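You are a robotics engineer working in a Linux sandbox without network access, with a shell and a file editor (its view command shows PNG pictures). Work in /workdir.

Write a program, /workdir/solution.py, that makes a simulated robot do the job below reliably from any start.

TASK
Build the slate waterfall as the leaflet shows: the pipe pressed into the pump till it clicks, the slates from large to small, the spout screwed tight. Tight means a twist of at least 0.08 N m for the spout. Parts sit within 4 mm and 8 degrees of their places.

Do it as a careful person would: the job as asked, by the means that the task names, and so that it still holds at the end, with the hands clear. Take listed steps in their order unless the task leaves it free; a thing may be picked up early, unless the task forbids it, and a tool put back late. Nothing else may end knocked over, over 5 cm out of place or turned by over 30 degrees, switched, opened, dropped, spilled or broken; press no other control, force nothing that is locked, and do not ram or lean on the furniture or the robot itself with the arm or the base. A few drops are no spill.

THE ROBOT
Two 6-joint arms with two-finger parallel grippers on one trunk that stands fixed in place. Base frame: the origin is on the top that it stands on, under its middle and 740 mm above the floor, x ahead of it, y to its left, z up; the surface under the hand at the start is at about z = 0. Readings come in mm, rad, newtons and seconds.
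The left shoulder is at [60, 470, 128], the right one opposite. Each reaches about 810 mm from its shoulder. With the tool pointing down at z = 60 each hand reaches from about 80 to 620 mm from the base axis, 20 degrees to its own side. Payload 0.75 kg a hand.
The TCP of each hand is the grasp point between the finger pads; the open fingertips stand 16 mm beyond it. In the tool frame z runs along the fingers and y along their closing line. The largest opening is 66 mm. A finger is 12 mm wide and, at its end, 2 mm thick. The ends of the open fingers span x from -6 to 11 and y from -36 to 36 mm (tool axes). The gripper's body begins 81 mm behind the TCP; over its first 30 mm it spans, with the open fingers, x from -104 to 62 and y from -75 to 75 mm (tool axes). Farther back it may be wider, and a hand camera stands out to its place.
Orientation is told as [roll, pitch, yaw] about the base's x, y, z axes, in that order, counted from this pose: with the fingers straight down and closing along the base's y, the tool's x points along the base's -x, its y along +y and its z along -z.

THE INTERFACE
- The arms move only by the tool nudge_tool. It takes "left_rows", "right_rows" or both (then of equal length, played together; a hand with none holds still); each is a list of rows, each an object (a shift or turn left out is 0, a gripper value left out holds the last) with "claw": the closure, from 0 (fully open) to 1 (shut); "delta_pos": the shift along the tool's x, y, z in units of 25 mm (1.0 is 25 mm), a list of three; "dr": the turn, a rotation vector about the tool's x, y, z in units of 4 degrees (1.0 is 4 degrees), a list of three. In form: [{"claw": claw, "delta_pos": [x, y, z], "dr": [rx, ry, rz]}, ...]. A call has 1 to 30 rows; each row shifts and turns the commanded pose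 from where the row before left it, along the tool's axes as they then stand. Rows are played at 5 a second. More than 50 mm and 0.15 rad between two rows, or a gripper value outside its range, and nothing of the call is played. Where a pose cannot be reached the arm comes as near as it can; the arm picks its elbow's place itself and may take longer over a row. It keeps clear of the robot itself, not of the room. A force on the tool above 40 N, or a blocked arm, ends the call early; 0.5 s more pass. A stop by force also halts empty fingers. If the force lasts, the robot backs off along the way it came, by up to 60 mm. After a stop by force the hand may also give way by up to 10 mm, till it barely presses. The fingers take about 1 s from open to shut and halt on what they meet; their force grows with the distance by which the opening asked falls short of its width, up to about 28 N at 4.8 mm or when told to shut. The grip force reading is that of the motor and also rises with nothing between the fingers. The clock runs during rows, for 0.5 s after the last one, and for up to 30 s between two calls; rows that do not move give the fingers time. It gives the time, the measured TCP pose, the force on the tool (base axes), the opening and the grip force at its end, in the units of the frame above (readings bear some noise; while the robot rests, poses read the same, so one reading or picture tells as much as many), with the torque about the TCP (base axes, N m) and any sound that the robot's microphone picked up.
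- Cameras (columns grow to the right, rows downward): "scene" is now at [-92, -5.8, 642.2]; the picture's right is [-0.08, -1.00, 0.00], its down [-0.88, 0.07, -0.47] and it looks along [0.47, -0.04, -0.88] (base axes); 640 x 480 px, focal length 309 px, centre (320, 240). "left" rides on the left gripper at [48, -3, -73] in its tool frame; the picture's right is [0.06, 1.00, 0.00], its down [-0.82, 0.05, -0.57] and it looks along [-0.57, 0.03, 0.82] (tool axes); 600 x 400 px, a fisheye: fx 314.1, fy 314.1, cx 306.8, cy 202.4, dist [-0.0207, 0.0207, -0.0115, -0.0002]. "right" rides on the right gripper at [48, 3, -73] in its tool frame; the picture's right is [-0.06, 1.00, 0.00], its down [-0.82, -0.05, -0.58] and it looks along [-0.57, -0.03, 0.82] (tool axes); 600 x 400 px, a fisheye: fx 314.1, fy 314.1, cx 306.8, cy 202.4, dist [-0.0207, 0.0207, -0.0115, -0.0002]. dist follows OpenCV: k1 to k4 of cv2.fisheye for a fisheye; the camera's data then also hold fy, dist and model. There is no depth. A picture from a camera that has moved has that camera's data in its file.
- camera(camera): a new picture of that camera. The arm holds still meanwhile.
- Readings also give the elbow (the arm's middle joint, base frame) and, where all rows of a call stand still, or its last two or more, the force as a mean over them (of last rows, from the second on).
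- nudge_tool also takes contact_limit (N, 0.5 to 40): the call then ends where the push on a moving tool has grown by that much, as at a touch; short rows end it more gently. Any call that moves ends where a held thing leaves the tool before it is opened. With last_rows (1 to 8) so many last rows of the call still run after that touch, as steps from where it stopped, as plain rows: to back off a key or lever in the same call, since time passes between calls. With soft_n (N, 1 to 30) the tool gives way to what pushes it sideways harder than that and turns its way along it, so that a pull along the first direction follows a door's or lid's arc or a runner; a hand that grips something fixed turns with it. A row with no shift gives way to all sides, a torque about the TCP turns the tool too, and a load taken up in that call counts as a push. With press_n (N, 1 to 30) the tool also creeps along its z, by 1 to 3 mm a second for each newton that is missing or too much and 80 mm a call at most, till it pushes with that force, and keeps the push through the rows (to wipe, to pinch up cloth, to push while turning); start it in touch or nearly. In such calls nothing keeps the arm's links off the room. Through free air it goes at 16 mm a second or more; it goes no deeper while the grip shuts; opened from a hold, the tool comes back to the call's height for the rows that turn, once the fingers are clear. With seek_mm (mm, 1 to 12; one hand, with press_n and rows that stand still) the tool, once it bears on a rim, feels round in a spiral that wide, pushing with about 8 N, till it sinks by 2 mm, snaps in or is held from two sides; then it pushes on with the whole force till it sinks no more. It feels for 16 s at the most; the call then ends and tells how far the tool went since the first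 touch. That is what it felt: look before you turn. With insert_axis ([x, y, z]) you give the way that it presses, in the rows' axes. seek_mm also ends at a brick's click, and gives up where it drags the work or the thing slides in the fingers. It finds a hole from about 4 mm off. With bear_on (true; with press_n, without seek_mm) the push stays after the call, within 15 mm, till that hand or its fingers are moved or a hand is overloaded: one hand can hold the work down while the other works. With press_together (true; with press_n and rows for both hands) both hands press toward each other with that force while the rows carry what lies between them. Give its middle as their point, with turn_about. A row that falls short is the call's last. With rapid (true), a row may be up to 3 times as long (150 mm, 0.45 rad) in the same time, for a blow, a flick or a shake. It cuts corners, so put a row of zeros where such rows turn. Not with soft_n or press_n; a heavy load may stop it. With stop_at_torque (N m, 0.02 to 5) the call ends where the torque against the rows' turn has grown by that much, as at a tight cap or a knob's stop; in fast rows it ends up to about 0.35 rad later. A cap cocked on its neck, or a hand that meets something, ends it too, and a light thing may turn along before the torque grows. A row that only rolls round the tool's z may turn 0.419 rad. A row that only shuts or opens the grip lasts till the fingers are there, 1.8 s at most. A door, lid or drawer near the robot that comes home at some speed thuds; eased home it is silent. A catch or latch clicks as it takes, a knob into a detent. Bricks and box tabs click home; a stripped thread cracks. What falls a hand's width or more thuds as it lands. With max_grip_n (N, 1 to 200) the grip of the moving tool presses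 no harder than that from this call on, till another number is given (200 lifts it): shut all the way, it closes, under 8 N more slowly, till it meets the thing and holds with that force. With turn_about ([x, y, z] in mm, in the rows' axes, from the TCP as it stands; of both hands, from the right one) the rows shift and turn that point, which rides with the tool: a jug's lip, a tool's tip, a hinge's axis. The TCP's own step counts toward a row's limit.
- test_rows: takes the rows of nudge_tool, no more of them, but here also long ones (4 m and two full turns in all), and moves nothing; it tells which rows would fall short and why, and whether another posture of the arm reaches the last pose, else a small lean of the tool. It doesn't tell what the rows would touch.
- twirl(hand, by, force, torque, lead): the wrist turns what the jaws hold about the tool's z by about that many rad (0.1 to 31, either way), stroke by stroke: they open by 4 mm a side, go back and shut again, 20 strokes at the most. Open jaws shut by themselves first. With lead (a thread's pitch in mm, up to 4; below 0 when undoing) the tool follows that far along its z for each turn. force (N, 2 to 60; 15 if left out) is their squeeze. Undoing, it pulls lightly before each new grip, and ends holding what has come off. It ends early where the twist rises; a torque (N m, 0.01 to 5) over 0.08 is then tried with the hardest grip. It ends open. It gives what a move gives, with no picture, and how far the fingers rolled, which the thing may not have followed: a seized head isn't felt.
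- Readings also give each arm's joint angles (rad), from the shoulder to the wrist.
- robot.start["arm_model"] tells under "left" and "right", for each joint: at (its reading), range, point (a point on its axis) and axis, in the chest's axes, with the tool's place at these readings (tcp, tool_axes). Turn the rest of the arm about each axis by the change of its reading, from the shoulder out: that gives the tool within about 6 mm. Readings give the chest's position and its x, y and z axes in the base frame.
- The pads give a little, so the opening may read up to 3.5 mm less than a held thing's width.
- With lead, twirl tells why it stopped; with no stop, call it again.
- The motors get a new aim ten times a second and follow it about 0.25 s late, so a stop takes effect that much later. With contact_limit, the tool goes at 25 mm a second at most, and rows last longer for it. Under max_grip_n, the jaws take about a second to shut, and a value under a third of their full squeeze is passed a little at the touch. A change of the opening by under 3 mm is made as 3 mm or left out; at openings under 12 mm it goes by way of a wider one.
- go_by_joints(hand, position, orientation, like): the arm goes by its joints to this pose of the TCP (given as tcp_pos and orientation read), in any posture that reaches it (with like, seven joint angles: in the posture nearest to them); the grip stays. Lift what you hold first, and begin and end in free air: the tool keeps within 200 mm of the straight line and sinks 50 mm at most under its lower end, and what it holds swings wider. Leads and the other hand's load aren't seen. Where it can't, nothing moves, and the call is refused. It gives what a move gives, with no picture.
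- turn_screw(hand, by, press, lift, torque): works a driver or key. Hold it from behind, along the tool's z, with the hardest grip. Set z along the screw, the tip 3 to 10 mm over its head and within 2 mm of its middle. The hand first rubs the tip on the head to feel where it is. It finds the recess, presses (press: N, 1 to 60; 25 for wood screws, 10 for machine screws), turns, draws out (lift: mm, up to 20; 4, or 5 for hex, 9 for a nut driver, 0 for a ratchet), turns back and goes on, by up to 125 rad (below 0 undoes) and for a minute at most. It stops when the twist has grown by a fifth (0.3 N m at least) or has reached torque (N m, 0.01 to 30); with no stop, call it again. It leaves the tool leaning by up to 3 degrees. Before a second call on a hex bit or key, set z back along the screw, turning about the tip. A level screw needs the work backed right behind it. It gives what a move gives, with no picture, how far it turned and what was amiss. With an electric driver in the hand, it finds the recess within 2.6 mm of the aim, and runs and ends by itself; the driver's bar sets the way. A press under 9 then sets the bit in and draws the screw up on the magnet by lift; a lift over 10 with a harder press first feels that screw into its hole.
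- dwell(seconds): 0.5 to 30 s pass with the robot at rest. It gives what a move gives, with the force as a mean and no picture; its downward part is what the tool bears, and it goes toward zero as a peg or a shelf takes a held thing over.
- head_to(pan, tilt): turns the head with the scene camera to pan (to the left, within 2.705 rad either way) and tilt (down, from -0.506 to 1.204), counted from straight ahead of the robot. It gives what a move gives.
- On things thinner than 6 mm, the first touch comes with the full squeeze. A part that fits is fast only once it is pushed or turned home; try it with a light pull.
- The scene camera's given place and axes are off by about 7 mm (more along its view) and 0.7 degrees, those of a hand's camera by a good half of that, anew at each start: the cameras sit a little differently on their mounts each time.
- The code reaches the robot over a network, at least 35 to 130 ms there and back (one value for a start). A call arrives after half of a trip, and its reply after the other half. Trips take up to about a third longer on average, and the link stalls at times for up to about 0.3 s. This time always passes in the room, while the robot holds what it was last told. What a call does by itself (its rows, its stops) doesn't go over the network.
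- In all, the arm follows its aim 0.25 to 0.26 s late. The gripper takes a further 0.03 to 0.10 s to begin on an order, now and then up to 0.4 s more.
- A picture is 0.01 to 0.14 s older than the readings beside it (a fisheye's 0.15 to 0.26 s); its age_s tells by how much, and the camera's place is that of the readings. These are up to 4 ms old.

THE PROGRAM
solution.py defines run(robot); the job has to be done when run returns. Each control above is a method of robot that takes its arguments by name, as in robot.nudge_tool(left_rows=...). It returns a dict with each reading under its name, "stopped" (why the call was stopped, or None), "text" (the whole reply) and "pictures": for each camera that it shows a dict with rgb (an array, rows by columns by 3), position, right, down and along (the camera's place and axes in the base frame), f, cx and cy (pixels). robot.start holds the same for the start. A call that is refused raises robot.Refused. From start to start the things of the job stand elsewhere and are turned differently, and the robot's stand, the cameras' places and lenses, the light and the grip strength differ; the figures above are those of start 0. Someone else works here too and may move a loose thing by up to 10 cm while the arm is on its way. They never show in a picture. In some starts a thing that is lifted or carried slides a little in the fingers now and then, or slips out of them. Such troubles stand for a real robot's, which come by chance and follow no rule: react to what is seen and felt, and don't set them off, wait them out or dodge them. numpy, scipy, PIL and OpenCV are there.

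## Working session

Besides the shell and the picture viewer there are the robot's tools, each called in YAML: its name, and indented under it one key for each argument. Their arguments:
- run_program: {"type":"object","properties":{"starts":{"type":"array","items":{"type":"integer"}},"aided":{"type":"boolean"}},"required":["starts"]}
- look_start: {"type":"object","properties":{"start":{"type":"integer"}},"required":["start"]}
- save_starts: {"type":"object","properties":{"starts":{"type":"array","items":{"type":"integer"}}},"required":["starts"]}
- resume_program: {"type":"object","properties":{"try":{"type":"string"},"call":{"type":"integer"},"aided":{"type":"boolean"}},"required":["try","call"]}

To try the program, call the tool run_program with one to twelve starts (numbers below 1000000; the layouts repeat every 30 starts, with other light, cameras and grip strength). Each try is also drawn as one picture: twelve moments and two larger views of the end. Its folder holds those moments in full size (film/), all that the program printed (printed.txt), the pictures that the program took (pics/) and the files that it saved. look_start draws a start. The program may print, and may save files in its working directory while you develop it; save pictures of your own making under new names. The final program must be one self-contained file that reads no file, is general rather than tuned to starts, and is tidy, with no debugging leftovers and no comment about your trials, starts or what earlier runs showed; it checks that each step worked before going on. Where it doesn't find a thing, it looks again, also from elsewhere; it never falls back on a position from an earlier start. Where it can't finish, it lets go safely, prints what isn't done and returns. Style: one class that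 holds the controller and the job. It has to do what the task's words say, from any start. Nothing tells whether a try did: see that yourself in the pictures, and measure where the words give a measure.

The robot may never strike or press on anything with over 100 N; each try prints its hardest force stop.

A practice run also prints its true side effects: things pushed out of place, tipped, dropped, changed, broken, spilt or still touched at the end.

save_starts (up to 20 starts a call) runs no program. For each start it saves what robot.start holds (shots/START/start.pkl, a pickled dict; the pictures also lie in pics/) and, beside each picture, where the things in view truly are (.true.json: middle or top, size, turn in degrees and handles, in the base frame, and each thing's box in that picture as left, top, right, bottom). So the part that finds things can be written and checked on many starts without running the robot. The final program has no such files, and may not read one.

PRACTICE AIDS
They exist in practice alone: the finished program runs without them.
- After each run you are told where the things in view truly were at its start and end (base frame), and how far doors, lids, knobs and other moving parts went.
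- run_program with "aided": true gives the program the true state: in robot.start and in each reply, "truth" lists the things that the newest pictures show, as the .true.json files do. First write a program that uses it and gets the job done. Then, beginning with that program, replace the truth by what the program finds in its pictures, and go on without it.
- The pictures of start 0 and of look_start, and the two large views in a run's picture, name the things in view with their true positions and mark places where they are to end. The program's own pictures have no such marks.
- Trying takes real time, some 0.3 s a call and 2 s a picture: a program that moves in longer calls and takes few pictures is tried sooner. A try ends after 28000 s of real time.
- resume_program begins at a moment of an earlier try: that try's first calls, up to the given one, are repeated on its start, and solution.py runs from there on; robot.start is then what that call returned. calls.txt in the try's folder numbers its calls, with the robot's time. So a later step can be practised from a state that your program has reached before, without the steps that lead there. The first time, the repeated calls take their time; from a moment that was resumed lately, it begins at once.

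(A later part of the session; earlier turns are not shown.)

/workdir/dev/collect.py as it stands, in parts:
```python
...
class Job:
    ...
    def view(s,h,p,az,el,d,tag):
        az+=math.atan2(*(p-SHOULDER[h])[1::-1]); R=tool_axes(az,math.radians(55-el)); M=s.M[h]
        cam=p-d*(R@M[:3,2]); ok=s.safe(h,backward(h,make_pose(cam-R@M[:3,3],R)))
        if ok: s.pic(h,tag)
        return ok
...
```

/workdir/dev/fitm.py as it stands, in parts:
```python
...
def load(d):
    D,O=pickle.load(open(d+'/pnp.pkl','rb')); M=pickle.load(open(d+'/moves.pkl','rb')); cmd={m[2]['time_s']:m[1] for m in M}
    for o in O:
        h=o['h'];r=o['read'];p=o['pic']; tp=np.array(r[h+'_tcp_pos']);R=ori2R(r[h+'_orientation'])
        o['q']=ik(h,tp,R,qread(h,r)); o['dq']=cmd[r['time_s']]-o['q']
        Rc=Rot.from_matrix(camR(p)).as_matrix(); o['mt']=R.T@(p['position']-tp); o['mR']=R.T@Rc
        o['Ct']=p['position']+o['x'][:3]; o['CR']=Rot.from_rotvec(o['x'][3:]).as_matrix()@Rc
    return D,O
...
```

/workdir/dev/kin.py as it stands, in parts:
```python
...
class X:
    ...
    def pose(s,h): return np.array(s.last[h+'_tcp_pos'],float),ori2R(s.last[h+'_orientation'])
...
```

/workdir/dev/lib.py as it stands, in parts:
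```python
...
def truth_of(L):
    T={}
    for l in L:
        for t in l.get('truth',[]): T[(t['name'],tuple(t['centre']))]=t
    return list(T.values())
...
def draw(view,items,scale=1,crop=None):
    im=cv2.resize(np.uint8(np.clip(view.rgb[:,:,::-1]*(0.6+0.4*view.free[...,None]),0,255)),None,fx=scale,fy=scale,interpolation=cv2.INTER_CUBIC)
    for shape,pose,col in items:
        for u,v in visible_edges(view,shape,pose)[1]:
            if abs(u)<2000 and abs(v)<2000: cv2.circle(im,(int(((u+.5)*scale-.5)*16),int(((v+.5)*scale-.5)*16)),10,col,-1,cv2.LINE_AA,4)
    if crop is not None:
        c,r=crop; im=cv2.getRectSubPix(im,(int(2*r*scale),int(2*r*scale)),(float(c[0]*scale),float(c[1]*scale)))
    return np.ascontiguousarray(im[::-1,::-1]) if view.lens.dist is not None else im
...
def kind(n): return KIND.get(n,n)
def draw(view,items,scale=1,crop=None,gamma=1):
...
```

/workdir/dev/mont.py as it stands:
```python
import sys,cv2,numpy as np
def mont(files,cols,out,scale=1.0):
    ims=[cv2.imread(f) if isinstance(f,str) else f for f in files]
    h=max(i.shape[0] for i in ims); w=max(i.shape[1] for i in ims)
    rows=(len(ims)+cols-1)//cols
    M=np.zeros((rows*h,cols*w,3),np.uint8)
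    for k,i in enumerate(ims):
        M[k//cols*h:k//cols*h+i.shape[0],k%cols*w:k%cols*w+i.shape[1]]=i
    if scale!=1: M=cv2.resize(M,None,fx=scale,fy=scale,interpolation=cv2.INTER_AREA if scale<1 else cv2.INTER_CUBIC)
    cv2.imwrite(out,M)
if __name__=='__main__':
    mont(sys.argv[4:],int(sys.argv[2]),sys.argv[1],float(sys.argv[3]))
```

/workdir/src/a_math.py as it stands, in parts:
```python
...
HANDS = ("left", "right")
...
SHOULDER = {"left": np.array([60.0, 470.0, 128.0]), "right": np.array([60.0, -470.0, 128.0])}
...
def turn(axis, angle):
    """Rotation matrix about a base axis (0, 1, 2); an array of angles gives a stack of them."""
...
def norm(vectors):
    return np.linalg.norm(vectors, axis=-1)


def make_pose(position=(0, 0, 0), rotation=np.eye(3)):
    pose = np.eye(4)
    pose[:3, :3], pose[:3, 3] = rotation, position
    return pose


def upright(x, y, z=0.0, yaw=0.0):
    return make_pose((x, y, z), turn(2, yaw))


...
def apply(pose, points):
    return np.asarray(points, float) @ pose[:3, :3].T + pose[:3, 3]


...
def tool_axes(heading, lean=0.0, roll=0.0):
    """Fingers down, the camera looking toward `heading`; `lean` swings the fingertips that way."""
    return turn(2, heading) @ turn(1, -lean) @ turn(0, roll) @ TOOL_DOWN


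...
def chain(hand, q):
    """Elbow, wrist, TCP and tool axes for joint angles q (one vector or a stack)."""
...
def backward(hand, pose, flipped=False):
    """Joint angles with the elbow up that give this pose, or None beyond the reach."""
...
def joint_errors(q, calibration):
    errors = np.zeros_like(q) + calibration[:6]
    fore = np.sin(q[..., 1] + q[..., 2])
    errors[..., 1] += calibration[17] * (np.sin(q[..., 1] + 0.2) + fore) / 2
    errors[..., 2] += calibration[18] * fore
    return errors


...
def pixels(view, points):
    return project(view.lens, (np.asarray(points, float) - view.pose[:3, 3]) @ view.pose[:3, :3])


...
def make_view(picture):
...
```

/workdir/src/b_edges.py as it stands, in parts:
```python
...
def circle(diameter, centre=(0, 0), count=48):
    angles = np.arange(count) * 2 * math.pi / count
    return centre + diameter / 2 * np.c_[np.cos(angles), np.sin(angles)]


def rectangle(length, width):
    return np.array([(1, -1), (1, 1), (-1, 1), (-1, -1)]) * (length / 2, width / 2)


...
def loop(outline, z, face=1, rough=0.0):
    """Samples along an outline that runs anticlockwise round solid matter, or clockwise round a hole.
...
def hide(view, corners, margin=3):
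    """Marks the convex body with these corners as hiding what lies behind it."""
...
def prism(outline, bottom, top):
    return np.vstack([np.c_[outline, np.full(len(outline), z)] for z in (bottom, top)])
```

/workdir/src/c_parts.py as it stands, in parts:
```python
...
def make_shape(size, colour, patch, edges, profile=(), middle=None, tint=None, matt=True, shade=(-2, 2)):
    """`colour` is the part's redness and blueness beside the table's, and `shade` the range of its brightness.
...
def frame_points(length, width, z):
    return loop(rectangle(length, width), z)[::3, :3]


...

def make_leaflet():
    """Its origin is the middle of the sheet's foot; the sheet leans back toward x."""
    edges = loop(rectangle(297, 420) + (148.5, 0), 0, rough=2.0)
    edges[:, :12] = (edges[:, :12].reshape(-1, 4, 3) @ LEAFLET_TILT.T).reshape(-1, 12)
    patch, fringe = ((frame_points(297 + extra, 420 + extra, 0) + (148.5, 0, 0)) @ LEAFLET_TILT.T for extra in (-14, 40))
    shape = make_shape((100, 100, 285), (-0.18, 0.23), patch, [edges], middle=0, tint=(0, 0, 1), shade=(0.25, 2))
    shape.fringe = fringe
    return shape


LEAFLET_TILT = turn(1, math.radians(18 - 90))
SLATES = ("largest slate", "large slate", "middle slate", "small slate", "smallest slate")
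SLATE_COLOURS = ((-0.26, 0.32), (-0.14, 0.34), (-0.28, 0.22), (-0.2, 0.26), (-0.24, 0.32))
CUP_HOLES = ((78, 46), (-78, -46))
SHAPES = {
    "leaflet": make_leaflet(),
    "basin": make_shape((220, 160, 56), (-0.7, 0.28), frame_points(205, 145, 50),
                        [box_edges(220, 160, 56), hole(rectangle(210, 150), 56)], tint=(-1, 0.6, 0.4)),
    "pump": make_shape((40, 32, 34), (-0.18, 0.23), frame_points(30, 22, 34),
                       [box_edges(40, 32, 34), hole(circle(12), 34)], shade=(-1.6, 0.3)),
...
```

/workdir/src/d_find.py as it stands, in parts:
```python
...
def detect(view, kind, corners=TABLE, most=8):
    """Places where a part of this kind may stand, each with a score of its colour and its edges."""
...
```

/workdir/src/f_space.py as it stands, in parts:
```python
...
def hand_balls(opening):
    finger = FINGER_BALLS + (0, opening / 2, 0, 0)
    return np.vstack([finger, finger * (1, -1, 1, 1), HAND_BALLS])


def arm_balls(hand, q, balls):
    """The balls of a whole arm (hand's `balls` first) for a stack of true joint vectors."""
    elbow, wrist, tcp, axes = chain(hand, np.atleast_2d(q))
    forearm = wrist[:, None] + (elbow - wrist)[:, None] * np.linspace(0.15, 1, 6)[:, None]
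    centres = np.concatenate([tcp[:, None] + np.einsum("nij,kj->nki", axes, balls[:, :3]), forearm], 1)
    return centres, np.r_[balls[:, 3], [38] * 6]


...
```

```bash
cd /workdir && cat dev/lib.py dev/collect.py dev/motion_test.py dev/t20.py
```

```text
import glob,pickle,sys
sys.path.insert(0,'/workdir/dev')
from mont import mont
for _f in sorted(glob.glob('/workdir/src/[a-z]_*.py')): exec(compile(open(_f).read(),_f,'exec'))
np.set_printoptions(precision=2,suppress=True,linewidth=170)
def truth_of(L):
    T={}
    for l in L:
        for t in l.get('truth',[]): T[(t['name'],tuple(t['centre']))]=t
    return list(T.values())
def tpose(t): return upright(t['centre'][0],t['centre'][1],t['foot_top_z'][0],math.radians(t['yaw']))
def draw(view,items,scale=1,crop=None):
    im=cv2.resize(np.uint8(np.clip(view.rgb[:,:,::-1]*(0.6+0.4*view.free[...,None]),0,255)),None,fx=scale,fy=scale,interpolation=cv2.INTER_CUBIC)
    for shape,pose,col in items:
        for u,v in visible_edges(view,shape,pose)[1]:
            if abs(u)<2000 and abs(v)<2000: cv2.circle(im,(int(((u+.5)*scale-.5)*16),int(((v+.5)*scale-.5)*16)),10,col,-1,cv2.LINE_AA,4)
    if crop is not None:
        c,r=crop; im=cv2.getRectSubPix(im,(int(2*r*scale),int(2*r*scale)),(float(c[0]*scale),float(c[1]*scale)))
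    return np.ascontiguousarray(im[::-1,::-1]) if view.lens.dist is not None else im
def read_pose(r,h):
    return make_pose(r[h+'_tcp_pos'],Rotation.from_euler('xyz',r[h+'_orientation']).as_matrix()@TOOL_DOWN)
def handview(l,mounts={}):
    h=list(l['pictures'])[0]; v=make_view(l['pictures'][h]); r=l['read']; P=read_pose(r,h)
    v.hand=h; v.mount=inverse(P)@v.pose; v.nominal=v.pose.copy()
    qj=np.delete(np.array(r[h+'_joint angles']),2)*JOINT_SIGN[h]
    c=[backward(h,P,f) for f in(False,True)]; v.q=min(c,key=lambda q:norm(q-qj)) if c[0] is not None else qj; v.qj=qj; v.width=r[h+'_grip_width']
    return v
def setcal(v,cal): v.pose=make_pose(*true_tool(v.hand,v.q,cal))@true_mount(v.mount,cal); return v
KIND={'waterfall basin':'basin','cordless pump':'pump','filter jacket':'jacket','basin deck':'deck','riser pipe':'pipe','plant cup':'cup'}
def kind(n): return KIND.get(n,n)
def draw(view,items,scale=1,crop=None,gamma=1):
    im=cv2.resize(np.uint8(255*np.clip(view.rgb[:,:,::-1].astype(np.float32)/255,0,1)**gamma*(0.6+0.4*view.free[...,None])),None,fx=scale,fy=scale,interpolation=cv2.INTER_CUBIC)
    for shape,pose,col in items:
        for u,v in visible_edges(view,shape,pose).uv:
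            if abs(u)<2000 and abs(v)<2000: cv2.circle(im,(int(((u+.5)*scale-.5)*16),int(((v+.5)*scale-.5)*16)),10,col,-1,cv2.LINE_AA,4)
    if crop is not None:
        c,r=crop; im=cv2.getRectSubPix(im,(int(2*r*scale),int(2*r*scale)),(float(c[0]*scale),float(c[1]*scale)))
    return np.ascontiguousarray(im[::-1,::-1]) if view.lens.dist is not None else im
import pickle
class Job:
    def __init__(s, robot):
        s.robot=robot; s.q={}; s.note(robot.start); s.aim={h:s.q[h].copy() for h in HANDS}; s.log=[]; s.T={}
    def note(s,r):
        s.r=r
        for h in HANDS: s.q[h]=backward(h,make_pose(r[h+'_tcp_pos'],Rotation.from_euler('xyz',r[h+'_orientation']).as_matrix()@TOOL_DOWN))
    def play(s,h,Q,claw=None,**kw):
        rows=[]; last=forward(h,s.aim[h])
        for q in Q:
            P=forward(h,q); d=inverse(last)@P; last=P
            rows.append({'delta_pos':(d[:3,3]/25).tolist(),'dr':(to_rotvec(d[:3,:3])/math.radians(4)).tolist()})
            if claw is not None: rows[-1]['claw']=claw
        s.aim[h]=np.array(Q[-1])
        for i in range(0,len(rows),30): s.note(s.robot.nudge_tool(**{h+'_rows':rows[i:i+30]},**kw))
    def go(s,h,q):
        q0=s.aim[h]; n=2
        while True:
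            u=np.linspace(0,1,n+1); Q=q0+(q-q0)*(u*u*(3-2*u))[:,None]; p,R=chain(h,Q)[2:]
            if norm(np.diff(p,axis=0)).max()<45 and norm(to_rotvec(R[1:]@R[:-1].transpose(0,2,1))).max()<0.14: break
            n+=1
        s.play(h,list(Q[1:])+[q,q])
    def sync(s,h):
        P=forward(h,s.aim[h])
        s.note(s.robot.go_by_joints(hand=h,position=P[:3,3].tolist(),orientation=Rotation.from_matrix(P[:3,:3]@TOOL_DOWN).as_euler('xyz').tolist(),like=np.insert(s.aim[h]*JOINT_SIGN[h],2,0).tolist()))
    def pic(s,c,tag=''):
        r=dict(s.robot.camera(camera=c)); r['read']={k:v for k,v in s.r.items() if k not in('text','truth')}; r['tag']=tag; s.log.append(r)
        for t in r.get('truth',[]): s.T[(t['name'],tuple(t['centre']))]=t
    def gap(s,h,Q):
        c,r=arm_balls(h,Q,hand_balls(66)); return np.minimum(gaps(c,r,s.boxes),c[...,2]-r).min(1)
    def safe(s,h,q):
        if q is None or (q<JOINT_LOW+.05).any() or (q>JOINT_HIGH-.05).any() or q[4]<.25 or s.gap(h,q)[0]<28: return False
        rng=np.random.default_rng(0); u=np.linspace(0,1,25)[:,None]; a=s.aim[h]
        for k in range(60):
            m=(a+q)/2+(k>0)*(rng.normal(size=6)*.2+[0,-.3,0,0,0,0])
            if (m<JOINT_LOW+.05).any() or (m>JOINT_HIGH-.05).any() or m[4]<.25 or m[2]<.4: continue
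            if s.gap(h,np.vstack([a+(m-a)*u,m+(q-m)*u])).min()>24:
                if k: s.go(h,m)
                s.go(h,q); return True
        return False
    def view(s,h,p,az,el,d,tag):
        az+=math.atan2(*(p-SHOULDER[h])[1::-1]); R=tool_axes(az,math.radians(55-el)); M=s.M[h]
        cam=p-d*(R@M[:3,2]); ok=s.safe(h,backward(h,make_pose(cam-R@M[:3,3],R)))
        if ok: s.pic(h,tag)
        return ok
def run(robot):
    s=Job(robot); s.M={h:inverse(forward(h,s.q[h]))@make_view(robot.start['pictures'][h]).pose for h in HANDS}
    park={h:backward(h,make_pose((250,490*(1 if h=='left' else -1),300),tool_axes(0))) for h in HANDS}
    for h in HANDS: s.go(h,park[h])
    for pan in(-.4,.05,.5): s.note(robot.head_to(pan=pan,tilt=1.0)); s.pic('scene')
    T=list(s.T.values())
    if any(t['centre'][:2]==[178,9] for t in T): T.append(dict(name='spout',centre=[336,-222,15],yaw=0,size=[25,25,30],foot_top_z=[0,30]))
    s.boxes=[make_box(upright(t['centre'][0],t['centre'][1],0,math.radians(t['yaw'])),(t['size'][0],t['size'][1],t['foot_top_z'][1])) for t in T]
    s.boxes+=[make_box(upright(600,0,0),(240,1600,300)),make_post(0,0,110,700),make_post(60,470,200,200),make_post(60,-470,200,200),make_box(upright(300,-800,0),(600,400,100))]
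    for h in HANDS:
        b=np.array([t for t in T if t['name']=='waterfall basin'][0]['centre'],float); n=0
        for az,el,d in((0,60,330),(0,85,300),(-1,65,300),(1,65,300),(0,45,300),(-2,70,280),(2,70,280),(0,70,400),(.5,40,380),(-.5,40,380),(-1.5,50,250),(1.5,50,250)):
            n+=s.view(h,b,az,el,d,'waterfall basin')
        print(h,'basin',n); s.sync(h)
        s.view(h,b,0,55,260,'fingers')
        for claw in(.25,.5,.75,1): s.play(h,[s.aim[h]]*8,claw); s.pic(h,'fingers')
        s.play(h,[s.aim[h]]*6,0); ns=0
        for t in sorted(T,key=lambda t:t['centre'][1]):
            p=np.array(t['centre'],float)
            if t['name']=='waterfall basin' or (p[1]>0)!=(h=='left') or p[0]>440: continue
            if t['name']=='spacer':
                ns+=1
                if ns>1: continue
            n=0; d=230 if 'deck' in t['name'] else 170
            for pp in([p*(1,1,0)+z*UP for z in(25,150)] if 'pipe' in t['name'] else [p]):
              for az,el in((0,88),(-1.2,60),(-.6,38),(0,30),(.6,38),(1.2,60),(2.3,70)): n+=s.view(h,pp,az,el,d,t['name']) or s.view(h,pp,az,el,d+40,t['name'])
            print(t['name'],n); s.sync(h)
        s.safe(h,park[h])
    pickle.dump(s.log,open('log.pkl','wb'))
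DEADBAND = np.array([7, 12, 12, 9, 9, 8]) * 1e-3
class Job:
    def __init__(s, robot):
        s.robot=robot; s.cal={h:np.zeros(19) for h in HANDS}; s.q={}; s.note(robot.start); s.aim={h:s.q[h].copy() for h in HANDS}
    def note(s,r):
        s.r=r
        for h in HANDS:
            P=make_pose(r[h+'_tcp_pos'],Rotation.from_euler('xyz',r[h+'_orientation']).as_matrix()@TOOL_DOWN)
            s.q[h]=backward(h,P)
    def play(s,h,Q,**kw):
        rows=[]; last=forward(h,s.aim[h])
        for q in Q:
            P=forward(h,q); d=inverse(last)@P; last=P
            rows.append({'delta_pos':(d[:3,3]/25).tolist(),'dr':(to_rotvec(d[:3,:3])/math.radians(4)).tolist()})
        s.aim[h]=np.array(Q[-1])
        for i in range(0,len(rows),30): s.note(s.robot.nudge_tool(**{h+'_rows':rows[i:i+30]},**kw))
    def go(s,h,q):
        q0=s.aim[h]; n=2
        while True:
            u=np.linspace(0,1,n+1); Q=q0+(q-q0)*(u*u*(3-2*u))[:,None]; p,R=chain(h,Q)[2:]
            if norm(np.diff(p,axis=0)).max()<45 and norm(to_rotvec(R[1:]@R[:-1].transpose(0,2,1))).max()<0.14: break
            n+=1
        s.play(h,Q[1:])
    def sync(s,h):
        P=forward(h,s.aim[h]); t=s.r['time_s']; q0=s.q[h]
        s.note(s.robot.go_by_joints(hand=h,position=P[:3,3].tolist(),orientation=Rotation.from_matrix(P[:3,:3]@TOOL_DOWN).as_euler('xyz').tolist(),like=np.insert(s.aim[h]*JOINT_SIGN[h],2,0).tolist()))
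        print('sync dt',round(s.r['time_s']-t,1),'moved',np.round(1000*(s.q[h]-q0),1),'lag',np.round(1000*(s.aim[h]-s.q[h]),1),s.r['stopped'])
    def step(s,h,P,var):
        q=s.q[h]; nom=backward(h,P); goal=nom.copy(); lag=s.aim[h]-q
        goal[3:]-=lag[3:]
        J=np.stack([(chain(h,goal+1e-4*a)[2]-chain(h,goal)[2])*1e4 for a in np.eye(6)],1)
        goal[:3]+=np.linalg.solve(J[:,:3],P[:3,3]-chain(h,goal)[2])
        way=(goal-q)[:3]; thr=np.array([4e-4,1e-3,1e-3]) if var==0 else np.array([6e-4,2.5e-3,1e-3])
        up=way>thr; dn=way<-thr
        if var>0 and not (up[1] or dn[1]):
            rad=turn(2,q[0])[:,0]; d=goal[1]-q[1]; goal[1]=q[1]
            x=np.linalg.solve(np.array([[rad@J[:,2],rad@J[:,4]],[1,1]]),[rad@J[:,1]*d,d]) if var==2 and abs(rad@J[:,2]-rad@J[:,4])>80 else [rad@J[:,1]*d/(rad@J[:,2]),0]
            goal[2]+=x[0]; nom[4]+=x[1]; way=(goal-q)[:3]; up=way>thr; dn=way<-thr
        hold=np.clip(lag[:3],s.dn*.75+s.up*.25,s.dn*.25+s.up*.75)
        s.play(h,[np.r_[goal[:3]+np.where(up,s.up,np.where(dn,s.dn,hold)),nom[3:]]])
        lag=(s.aim[h]-s.q[h])[:3]; s.up=np.where(up,lag,s.up); s.dn=np.where(dn,lag,s.dn)
        e=forward(h,s.q[h])[:3,3]-P[:3,3]; a=turn(2,-q[0])@e
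        print('  err r,t,z',np.round(a,1),'way',np.round(1000*way,1),'lag',np.round(1000*(s.aim[h]-s.q[h]),1),'F',s.r[h+'_contact_force'])
        return a
def run(robot):
    s=Job(robot); rng=np.random.default_rng(1)
    s.go('right',backward('right',make_pose((250,-490,300),tool_axes(0))))
    h='left'; E={}
    for var in (0,1,2):
      for k,(p,hd,lean) in enumerate([((300,60,200),-1.0,0),((300,60,200),-1.0,.45),((330,0,200),-0.5,.4),((250,200,120),0,.3),((300,60,200),-2,0.2),((380,330,120),1,0)]):
        P=make_pose(p,tool_axes(hd,lean)); s.go(h,backward(h,shifted(P,100*UP))); s.go(h,backward(h,shifted(P,50*UP))); s.sync(h)
        print('target',k,'lag',np.round(1000*(s.aim[h]-s.q[h]),1))
        reach=norm(P[:2,3]-SHOULDER[h][:2])/500
        s.up=np.array([5,-3,3])*1e-3; s.dn=np.array([-5,-25*reach,-3])*1e-3
        E.setdefault(var,[]).append([s.step(h,shifted(P,z*UP),var) for z in (30,22,15,9,4,0,0,0,-5,-15,-30,-45)])
    for var in E:
        a=np.array(E[var]); print(var); print(np.round(np.sqrt((a**2).mean(0)).T,1))
from lib import *
import time
for lean in (14,18,22):
  LEAFLET_TILT=turn(1,math.radians(lean-90)); import lib; lib.LEAFLET_TILT=LEAFLET_TILT; SHAPES['leaflet']=lib.make_leaflet(); ims=[]; o=[]
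  for s in (31,33,36,37,38,41,45,49,53,58):
    L=pickle.load(open(f'runs/011_start{s}/log.pkl','rb'))
    for l in L[:2]:
        v=make_view(l['pictures']['scene']); t0=time.time(); F=detect(v,'leaflet',[(400,-1200),(700,600)],4)
        o.append(F[0].score)
        if lean==18:
            print(s,[(np.round(f.pose[:2,3]).tolist(),round(math.degrees(yaw_of(f.pose))),round(f.score,2)) for f in F],round(time.time()-t0,2))
            if l is L[0]: ims.append(draw(v,[(SHAPES['leaflet'],f.pose,(0,0,255)) for f in F if f.score>.4])[:300])
  print(lean,np.mean(o))
  if ims: mont(ims[:9],3,'view/a.png')
```

```bash
cd /workdir && cat dev/mont.py dev/lst.py && python3 - <<'E'
import sys; sys.path.insert(0,'dev')
from lib import *
L=pickle.load(open('runs/011_start31/log.pkl','rb'))
mont([np.uint8(l['pictures']['scene']['rgb'][:,:,::-1]) for l in L[:3]]+[np.uint8(pickle.load(open('runs/011_start45/log.pkl','rb'))[0]['pictures']['scene']['rgb'][:,:,::-1])],2,'view/a.png')
print(L[0]['truth'][0]); print([t['name'] for t in truth_of(L)])
print(L[0].keys(), L[0]['pictures']['scene'].keys())
E
```

```text
import sys,cv2,numpy as np
def mont(files,cols,out,scale=1.0):
    ims=[cv2.imread(f) if isinstance(f,str) else f for f in files]
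    h=max(i.shape[0] for i in ims); w=max(i.shape[1] for i in ims)
    rows=(len(ims)+cols-1)//cols
    M=np.zeros((rows*h,cols*w,3),np.uint8)
    for k,i in enumerate(ims):
        M[k//cols*h:k//cols*h+i.shape[0],k%cols*w:k%cols*w+i.shape[1]]=i
    if scale!=1: M=cv2.resize(M,None,fx=scale,fy=scale,interpolation=cv2.INTER_AREA if scale<1 else cv2.INTER_CUBIC)
    cv2.imwrite(out,M)
if __name__=='__main__':
    mont(sys.argv[4:],int(sys.argv[2]),sys.argv[1],float(sys.argv[3]))
import json,glob,collections
for s in range(30):
    T={}
    seen=[]
    for c in ['scene','left','right']:
        for t in json.load(open(f'shots/{s}/pics/000_{c}.true.json'))['things']:
            k=(t['name'],tuple(t['centre']))
            if k not in T: T[k]=t
    print(s,' | '.join(f"{t['name'].replace(' slate','').replace('waterfall ','').replace('cordless ','').replace('filter ','').replace('basin deck','deck').replace('riser ','').replace('plant ','')} {t['centre'][0]:.0f},{t['centre'][1]:.0f},{t['yaw']:.0f}" for t in T.values()))
{'name': 'waterfall basin', 'centre': [310.0, 139.0, 28.0], 'size': [220.0, 160.0, 56.0], 'yaw': -90.0, 'tilt': 0, 'foot_top_z': [0.0, 56.0]}
['waterfall basin', 'cordless pump', 'filter jacket', 'basin deck', 'largest slate', 'spacer', 'large slate', 'spacer', 'middle slate', 'spacer', 'small slate', 'spacer', 'smallest slate', 'plant cup', 'plant cup', 'riser pipe']
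dict_keys(['stopped', 'text', 'taken', 'truth', 'pictures', 'read', 'tag']) dict_keys(['position', 'right', 'down', 'along', 'f', 'cx', 'cy', 'age_s', 'rgb'])
```

View /workdir/view/a.png

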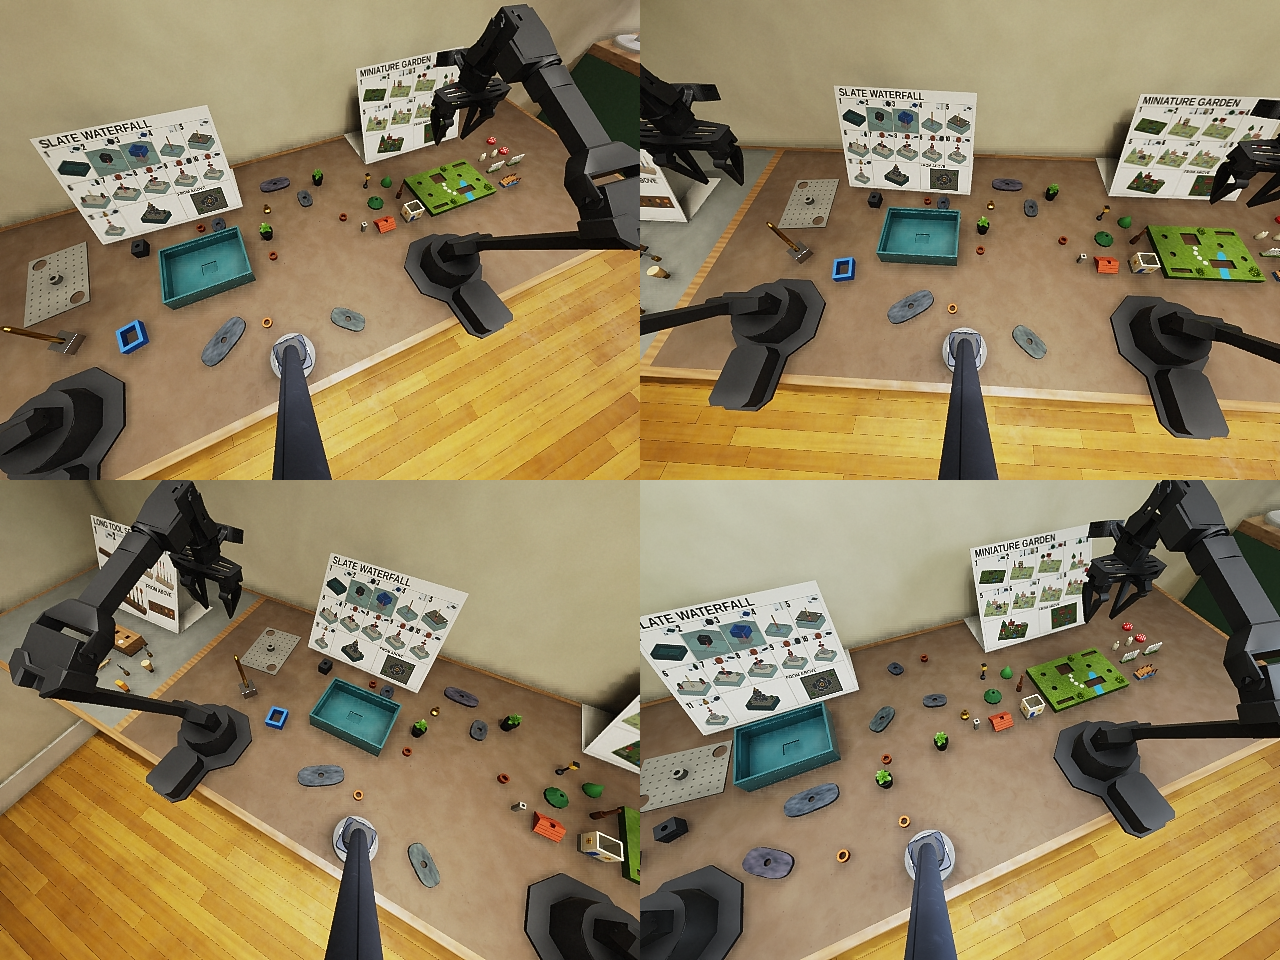

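```bash
cd /workdir && cat > dev/t20.py <<'E'
from lib import *
import lib,time
def leaf(W,H,lean):
    T=turn(1,math.radians(lean-90))
    edges = loop(rectangle(H, W) + (H/2, 0), 0, rough=1.0); edges[:,9:12]=0
    edges[:, :12] = (edges[:, :12].reshape(-1, 4, 3) @ T.T).reshape(-1, 12)
    patch, fringe = ((frame_points(H + extra, W + extra, 0) + (H/2, 0, 0)) @ T.T for extra in (-14, 40))
    shape = make_shape((100, 100, 285), (-0.18, 0.23), patch, [edges], middle=0, shade=(0.25, 2)); shape.fringe=fringe
    return shape
V=[];ims=[]
SHAPES['leaflet']=leaf(400,283,20)
for s in (31,33,36,37,38,41,45,49,53,58):
    L=pickle.load(open(f'runs/011_start{s}/log.pkl','rb'))
    v=make_view(L[1]['pictures']['scene']); F=detect(v,'leaflet',[(400,-300),(700,600)],3); V.append((v,F[0].pose)); print(s,F[0].pose[:2,3],F[0].score)
    ims.append(draw(v,[(SHAPES['leaflet'],F[0].pose,(0,0,255))],2,((pixels(v,apply(F[0].pose,(50,0,140)))),110)))
mont(ims[:6],3,'view/a.png')
for W,H,lean in [(W,H,l) for W in(390,400,410,420) for H in (270,283,297) for l in (15,20,25)]:
    sh=leaf(W,H,lean); o=[]
    for v,p in V:
        o.append(fit([v],sh,p,[20,20,5,.01,.01,.05],(6,4,3,2)).support)
    if np.mean(o)>.5: print(W,H,lean,round(np.mean(o),2))
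E
python3 dev/t20.py
```

```text
31 [523.88 198.71] 0.73647714
33 [525.75 -17.64] 0.6385786
36 [526.19 196.81] 0.72412306
37 [532.27 199.8 ] 0.73077977
38 [517.51   4.48] 0.6131639
41 [502.88  76.04] 0.66312957
45 [504.46 239.94] 0.5687772
49 [542.45  50.13] 0.5465486
53 [523.05  95.12] 0.66512066
58 [534.31 192.93] 0.76855
390 270 15 0.63
390 270 20 0.66
390 270 25 0.71
390 283 15 0.67
390 283 20 0.68
390 283 25 0.67
390 297 15 0.66
390 297 20 0.7
390 297 25 0.75
400 270 15 0.62
400 270 20 0.67
400 270 25 0.69
400 283 15 0.64
400 283 20 0.7
400 283 25 0.71
400 297 15 0.63
400 297 20 0.69
400 297 25 0.76
410 270 15 0.62
410 270 20 0.66
410 270 25 0.71
410 283 15 0.63
410 283 20 0.68
410 283 25 0.7
410 297 15 0.62
410 297 20 0.66
410 297 25 0.78
420 270 15 0.61
420 270 20 0.64
420 270 25 0.75
420 283 15 0.62
420 283 20 0.68
420 283 25 0.75
420 297 15 0.59
420 297 20 0.65
420 297 25 0.77
```

View /workdir/view/a.png

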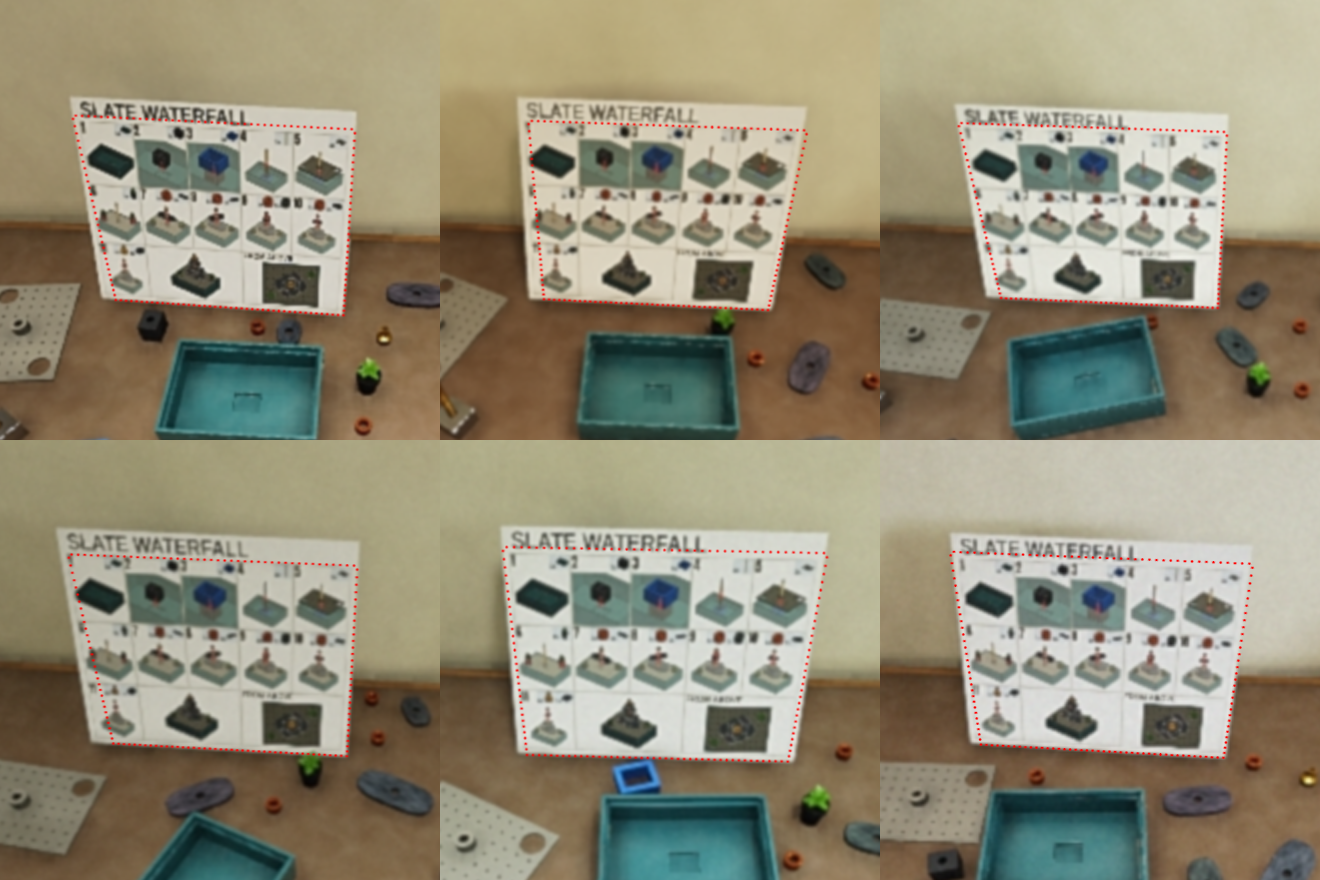

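```bash
cd /workdir && python3 - <<'E'
import sys; sys.path.insert(0,'dev')
exec(open('dev/t20.py').read().split('V=[]')[0])
from scipy.optimize import least_squares
SHAPES['leaflet']=leaf(400,283,20)
C={31:(0,0,[(70,97),(356,112),(345,316),(103,297)]),33:(1,0,[(517,96),(807,110),(773,312),(529,300)]),36:(2,0,[(955,104),(1229,114),(1218,310),(986,297)]),37:(0,1,[(56,527),(360,541),(348,757),(91,743)]),38:(1,1,[(501,526),(830,533),(795,763),(519,751)]),41:(2,1,[(951,533),(1252,546),(1226,759),(970,744)])}
for s,(i,j,c) in C.items():
    L=pickle.load(open(f'runs/011_start{s}/log.pkl','rb')); v=make_view(L[1]['pictures']['scene']); F=detect(v,'leaflet',[(400,-300),(700,600)],3)
    cen=pixels(v,apply(F[0].pose,(50,0,140))); uv=(np.array(c)-(440*i,440*j)-220)/2+cen
    def f(p):
        x,y,yaw,W,H,l=p; P=upright(x,y,0,yaw); top=np.array([H*math.sin(l),0,H*math.cos(l)])
        return (pixels(v,apply(P,[top+(0,W/2,0),top-(0,W/2,0),(0,-W/2,0),(0,W/2,0)]))-uv).ravel()
    r=least_squares(f,[520,100,0,420,297,.3]); print(s,r.x[:2],r.x[3:5],np.degrees(r.x[[2,5]]),np.abs(r.fun).max())
    # far edge of the table
E
```

```text
31 [525.07 209.97] [423.12 301.45] [-2.76 28.64] 0.8114474341508071
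33 [521.06  -7.66] [434.44 311.33] [-1.33 30.96] 0.8297363395688535
36 [523.26 210.14] [428.   306.11] [-1.24 30.87] 0.13356548998305584
37 [530.   217.79] [439.2  313.18] [-1.5  30.59] 0.44507636166468956
38 [519.01   5.92] [423.73 301.82] [ 0.05 29.81] 0.5335151836994783
41 [501.04  82.85] [421.57 302.58] [-1.68 31.98] 0.16431799608358233
```

```bash
cd /workdir && python3 - <<'E'
import re
p='src/c_parts.py'; s=open(p).read()
a=s.index('def make_leaflet'); b=s.index('SLATES = ')
s=s[:a]+'''def make_leaflet():
    """Its origin is the middle of the sheet's foot; the sheet leans back toward x."""
    edges = loop(rectangle(303, 426) + (151.5, 0), 0, rough=2.5)
    edges[:, :12] = (edges[:, :12].reshape(-1, 4, 3) @ LEAFLET_TILT.T * [[1], [1], [1], [0]]).reshape(-1, 12)
    patch, fringe = ((frame_points(303 + extra, 426 + extra, 0) + (151.5, 0, 0)) @ LEAFLET_TILT.T for extra in (-14, 40))
    shape = make_shape((100, 100, 263), (-0.18, 0.23), patch, [edges], middle=0, shade=(0.25, 2))
    shape.fringe = fringe
    return shape


LEAFLET_TILT = turn(1, math.radians(-60))
LEAFLET_CORNERS = np.array([(x, y, z) for x, z in ((0, 0), (152, 263), (152, 0)) for y in (-215, 215)])
'''+s[b:]
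open(p,'w').write(s)
E
cat >> src/f_space.py <<'E'


def hide_robot(view, arms):
    """Marks what the robot itself hides in a view."""
    hide(view, prism(circle(100, count=8), 0, 12))
    hide(view, prism(circle(44, count=8), 0, 520))
    cube = prism(rectangle(1.6, 1.6), -0.8, 0.8)
    for hand, arm in arms.items():
        hide(view, prism(circle(200, SHOULDER[hand][:2] - (12, 0), 8), 0, 15), 1)
        hide(view, prism(circle(125, SHOULDER[hand][:2], 8), 0, 100), 1)
        if hand == view.hand:
            continue
        q = arm.q + joint_errors(arm.q, arm.calibration)
        (centres,), radii = arm_balls(hand, q, hand_balls(arm.opening))
        hide(view, np.vstack([end + 30 * cube for end in (SHOULDER[hand], chain(hand, q)[0])]))
        for centre, radius in zip(centres, radii):
            hide(view, centre + (radius + 5) * cube)
E
cat > dev/t21.py <<'E'
from lib import *
import time
KIT={'basin':1,'deck':1,'pipe':1,'pump':1,'jacket':1,'cup':2,'spacer':4,'spout':1,**{k:1 for k in SLATES}}
park={h:Record(q=backward(h,make_pose((250,490*(1 if h=='left' else -1),300),tool_axes(0))),calibration=np.zeros(19),opening=66) for h in HANDS}
ims=[]
for f in sorted(glob.glob('runs/011_start*/log.pkl')+glob.glob('runs/014_start*/log.pkl')):
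    L=pickle.load(open(f,'rb')); T=truth_of(L[:27] if '011' in f else L[:3]); t0=time.time(); C=[]
    V=[make_view(l['pictures']['scene']) for l in L[:3]]
    for v in V: hide_robot(v,park)
    LF=sorted([c for v in V for c in detect(v,'leaflet',[(430,-1100),(700,600)],4)],key=lambda c:-c.score); keep=[]
    for c in LF:
        if c.score>.3 and all(abs(c.pose[1,3]-k.pose[1,3])>400 for k in keep): keep.append(c)
    for v in V:
        for c in keep: hide(v,apply(c.pose,LEAFLET_CORNERS))
    print(f[5:16],'leaflets',[(np.round(c.pose[:2,3]).astype(int).tolist(),round(float(c.score),2)) for c in keep])
    for k in KIT:
        for v in V: C+=detect(v,k)
    C.sort(key=lambda c:-c.score); o=''
    for k in KIT:
        tt=[t for t in T if kind(t['name'])==k]; cs=[]
        for c in C:
            if c.kind==k and all(norm(c.pose[:2,3]-d.pose[:2,3])>25 for d in cs): cs.append(c)
        good=[c for c in cs if any(norm(c.pose[:2,3]-t['centre'][:2])<25 for t in tt)]; bad=[c for c in cs if not any(c is g for g in good)]
        o+=f" {k.split()[0]}:"+','.join('%d'%(100*c.score) for c in good)+'M'*(KIT[k]-len(good))+'/'+','.join('%d'%(100*c.score) for c in bad[:2 if k=='spout' else 1])
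    print('  ',o,round(time.time()-t0,1))
    ims.append(draw(V[0],[(SHAPES['leaflet'],c.pose,(0,0,255)) for c in keep]))
mont(ims[:6],2,'view/a.png')
E
python3 dev/t21.py
```

```text
011_start31 leaflets [([525, 212], 0.99), ([533, -641], 0.67)]
    basin:90/37 deck:93/39 pipe:95/79 pump:96/75 jacket:97/34 cup:93,86/64 spacer:77,76,65M/54 spout:M/84,56 largest:97/58 large:93/48 middle:96/57 small:93/72 smallest:69/73 4.0
011_start33 leaflets [([529, -14], 0.7)]
    basin:80/60 deck:88/30 pipe:95,54/29 pump:M/68 jacket:91/49 cup:87,48/20 spacer:69,25MM/92 spout:M/67,61 largest:97,41/55 large:96/38 middle:M/92 small:94/60 smallest:94/61 4.0
011_start36 leaflets [([524, 211], 0.99)]
    basin:91/37 deck:96/37 pipe:93/91 pump:62/77 jacket:M/47 cup:83,82/54 spacer:71,69,65,57/36 spout:M/85,67 largest:97/57 large:65/50 middle:90/42 small:93/62 smallest:91/74 3.9
011_start37 leaflets [([551, 213], 0.75)]
    basin:77/57 deck:84/32 pipe:91,84/45 pump:96/68 jacket:M/43 cup:89,87/54 spacer:88,77,75,69/41 spout:M/81,66 largest:85,36/51 large:94/39 middle:95/54 small:92/59 smallest:86/75 4.0
011_start38 leaflets [([515, 7], 0.99)]
    basin:84/55 deck:94/25 pipe:91,46/31 pump:95/65 jacket:86/41 cup:85,80,41/30 spacer:94,80,80,72/37 spout:M/83,52 largest:97/51 large:97/35 middle:94/52 small:96/53 smallest:93/76 4.1
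011_start41 leaflets [([508, 80], 0.86), ([676, -870], 0.31)]
    basin:91/47 deck:97/42 pipe:93/25 pump:96/72 jacket:91/45 cup:85,77/59 spacer:83,81,71,71/23 spout:M/74,53 largest:91/42 large:89/43 middle:88/52 small:96/67 smallest:94/76 4.0
011_start45 leaflets [([510, 252], 0.62)]
    basin:M/50 deck:96/40 pipe:86/93 pump:97/77 jacket:97/28 cup:89,87/51 spacer:82,79,40M/56 spout:M/78,49 largest:96/54 large:97/36 middle:95,33/60 small:91/62 smallest:93/79 3.7
011_start49 leaflets [([536, 59], 0.85)]
    basin:47/40 deck:96/27 pipe:93/66 pump:97/74 jacket:96/42 cup:90,85/18 spacer:93,84,71,66/44 spout:M/78,52 largest:94/60 large:96/48 middle:96/39 small:95/55 smallest:M/92 3.6
011_start53 leaflets [([521, 105], 0.85)]
    basin:96/51 deck:93/37 pipe:88/43 pump:95/65 jacket:97/44 cup:89,80/57 spacer:90,87,73,71/55 spout:M/53,45 largest:95/48 large:97/47 middle:96/38 small:96/74 smallest:94/72 3.7
011_start58 leaflets [([536, 205], 0.99)]
    basin:99/59 deck:96/34 pipe:96/82 pump:97/68 jacket:97/32 cup:89,85/53 spacer:80,78,62,58/36 spout:M/78,38 largest:55/57 large:97/46 middle:93/55 small:96/66 smallest:97/68 3.6
014_start0/ leaflets [([478, 26], 0.98)]
    basin:81/38 deck:93/24 pipe:93,48/27 pump:45/72 jacket:97/45 cup:81,80/18 spacer:92,84,82,73/50 spout:M/83,48 largest:97/58 large:93/41 middle:89/34 small:97/59 smallest:95/71 3.7
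014_start20 leaflets [([474, -10], 0.84)]
    basin:79/34 deck:92/24 pipe:96,44/30 pump:M/82 jacket:98,39/48 cup:87,83/22 spacer:90,84,81M/37 spout:M/68,53 largest:64/56 large:95/51 middle:94/38 small:95/56 smallest:92/60 3.7
014_start21 leaflets [([473, 59], 0.99)]
    basin:87/36 deck:89/23 pipe:89,58/33 pump:89/79 jacket:98/40 cup:83,80/47 spacer:88,79,68,39/46 spout:M/87,56 largest:97/54 large:95/48 middle:97/41 small:88/63 smallest:88/67 3.9
014_start30 leaflets [([492, 38], 0.84)]
    basin:65/32 deck:85/35 pipe:90/42 pump:92/75 jacket:98/49 cup:84,83/10 spacer:66,60,57,53/40 spout:M/62,50 largest:97/53 large:90/52 middle:95/46 small:97/58 smallest:94/82 3.4
```

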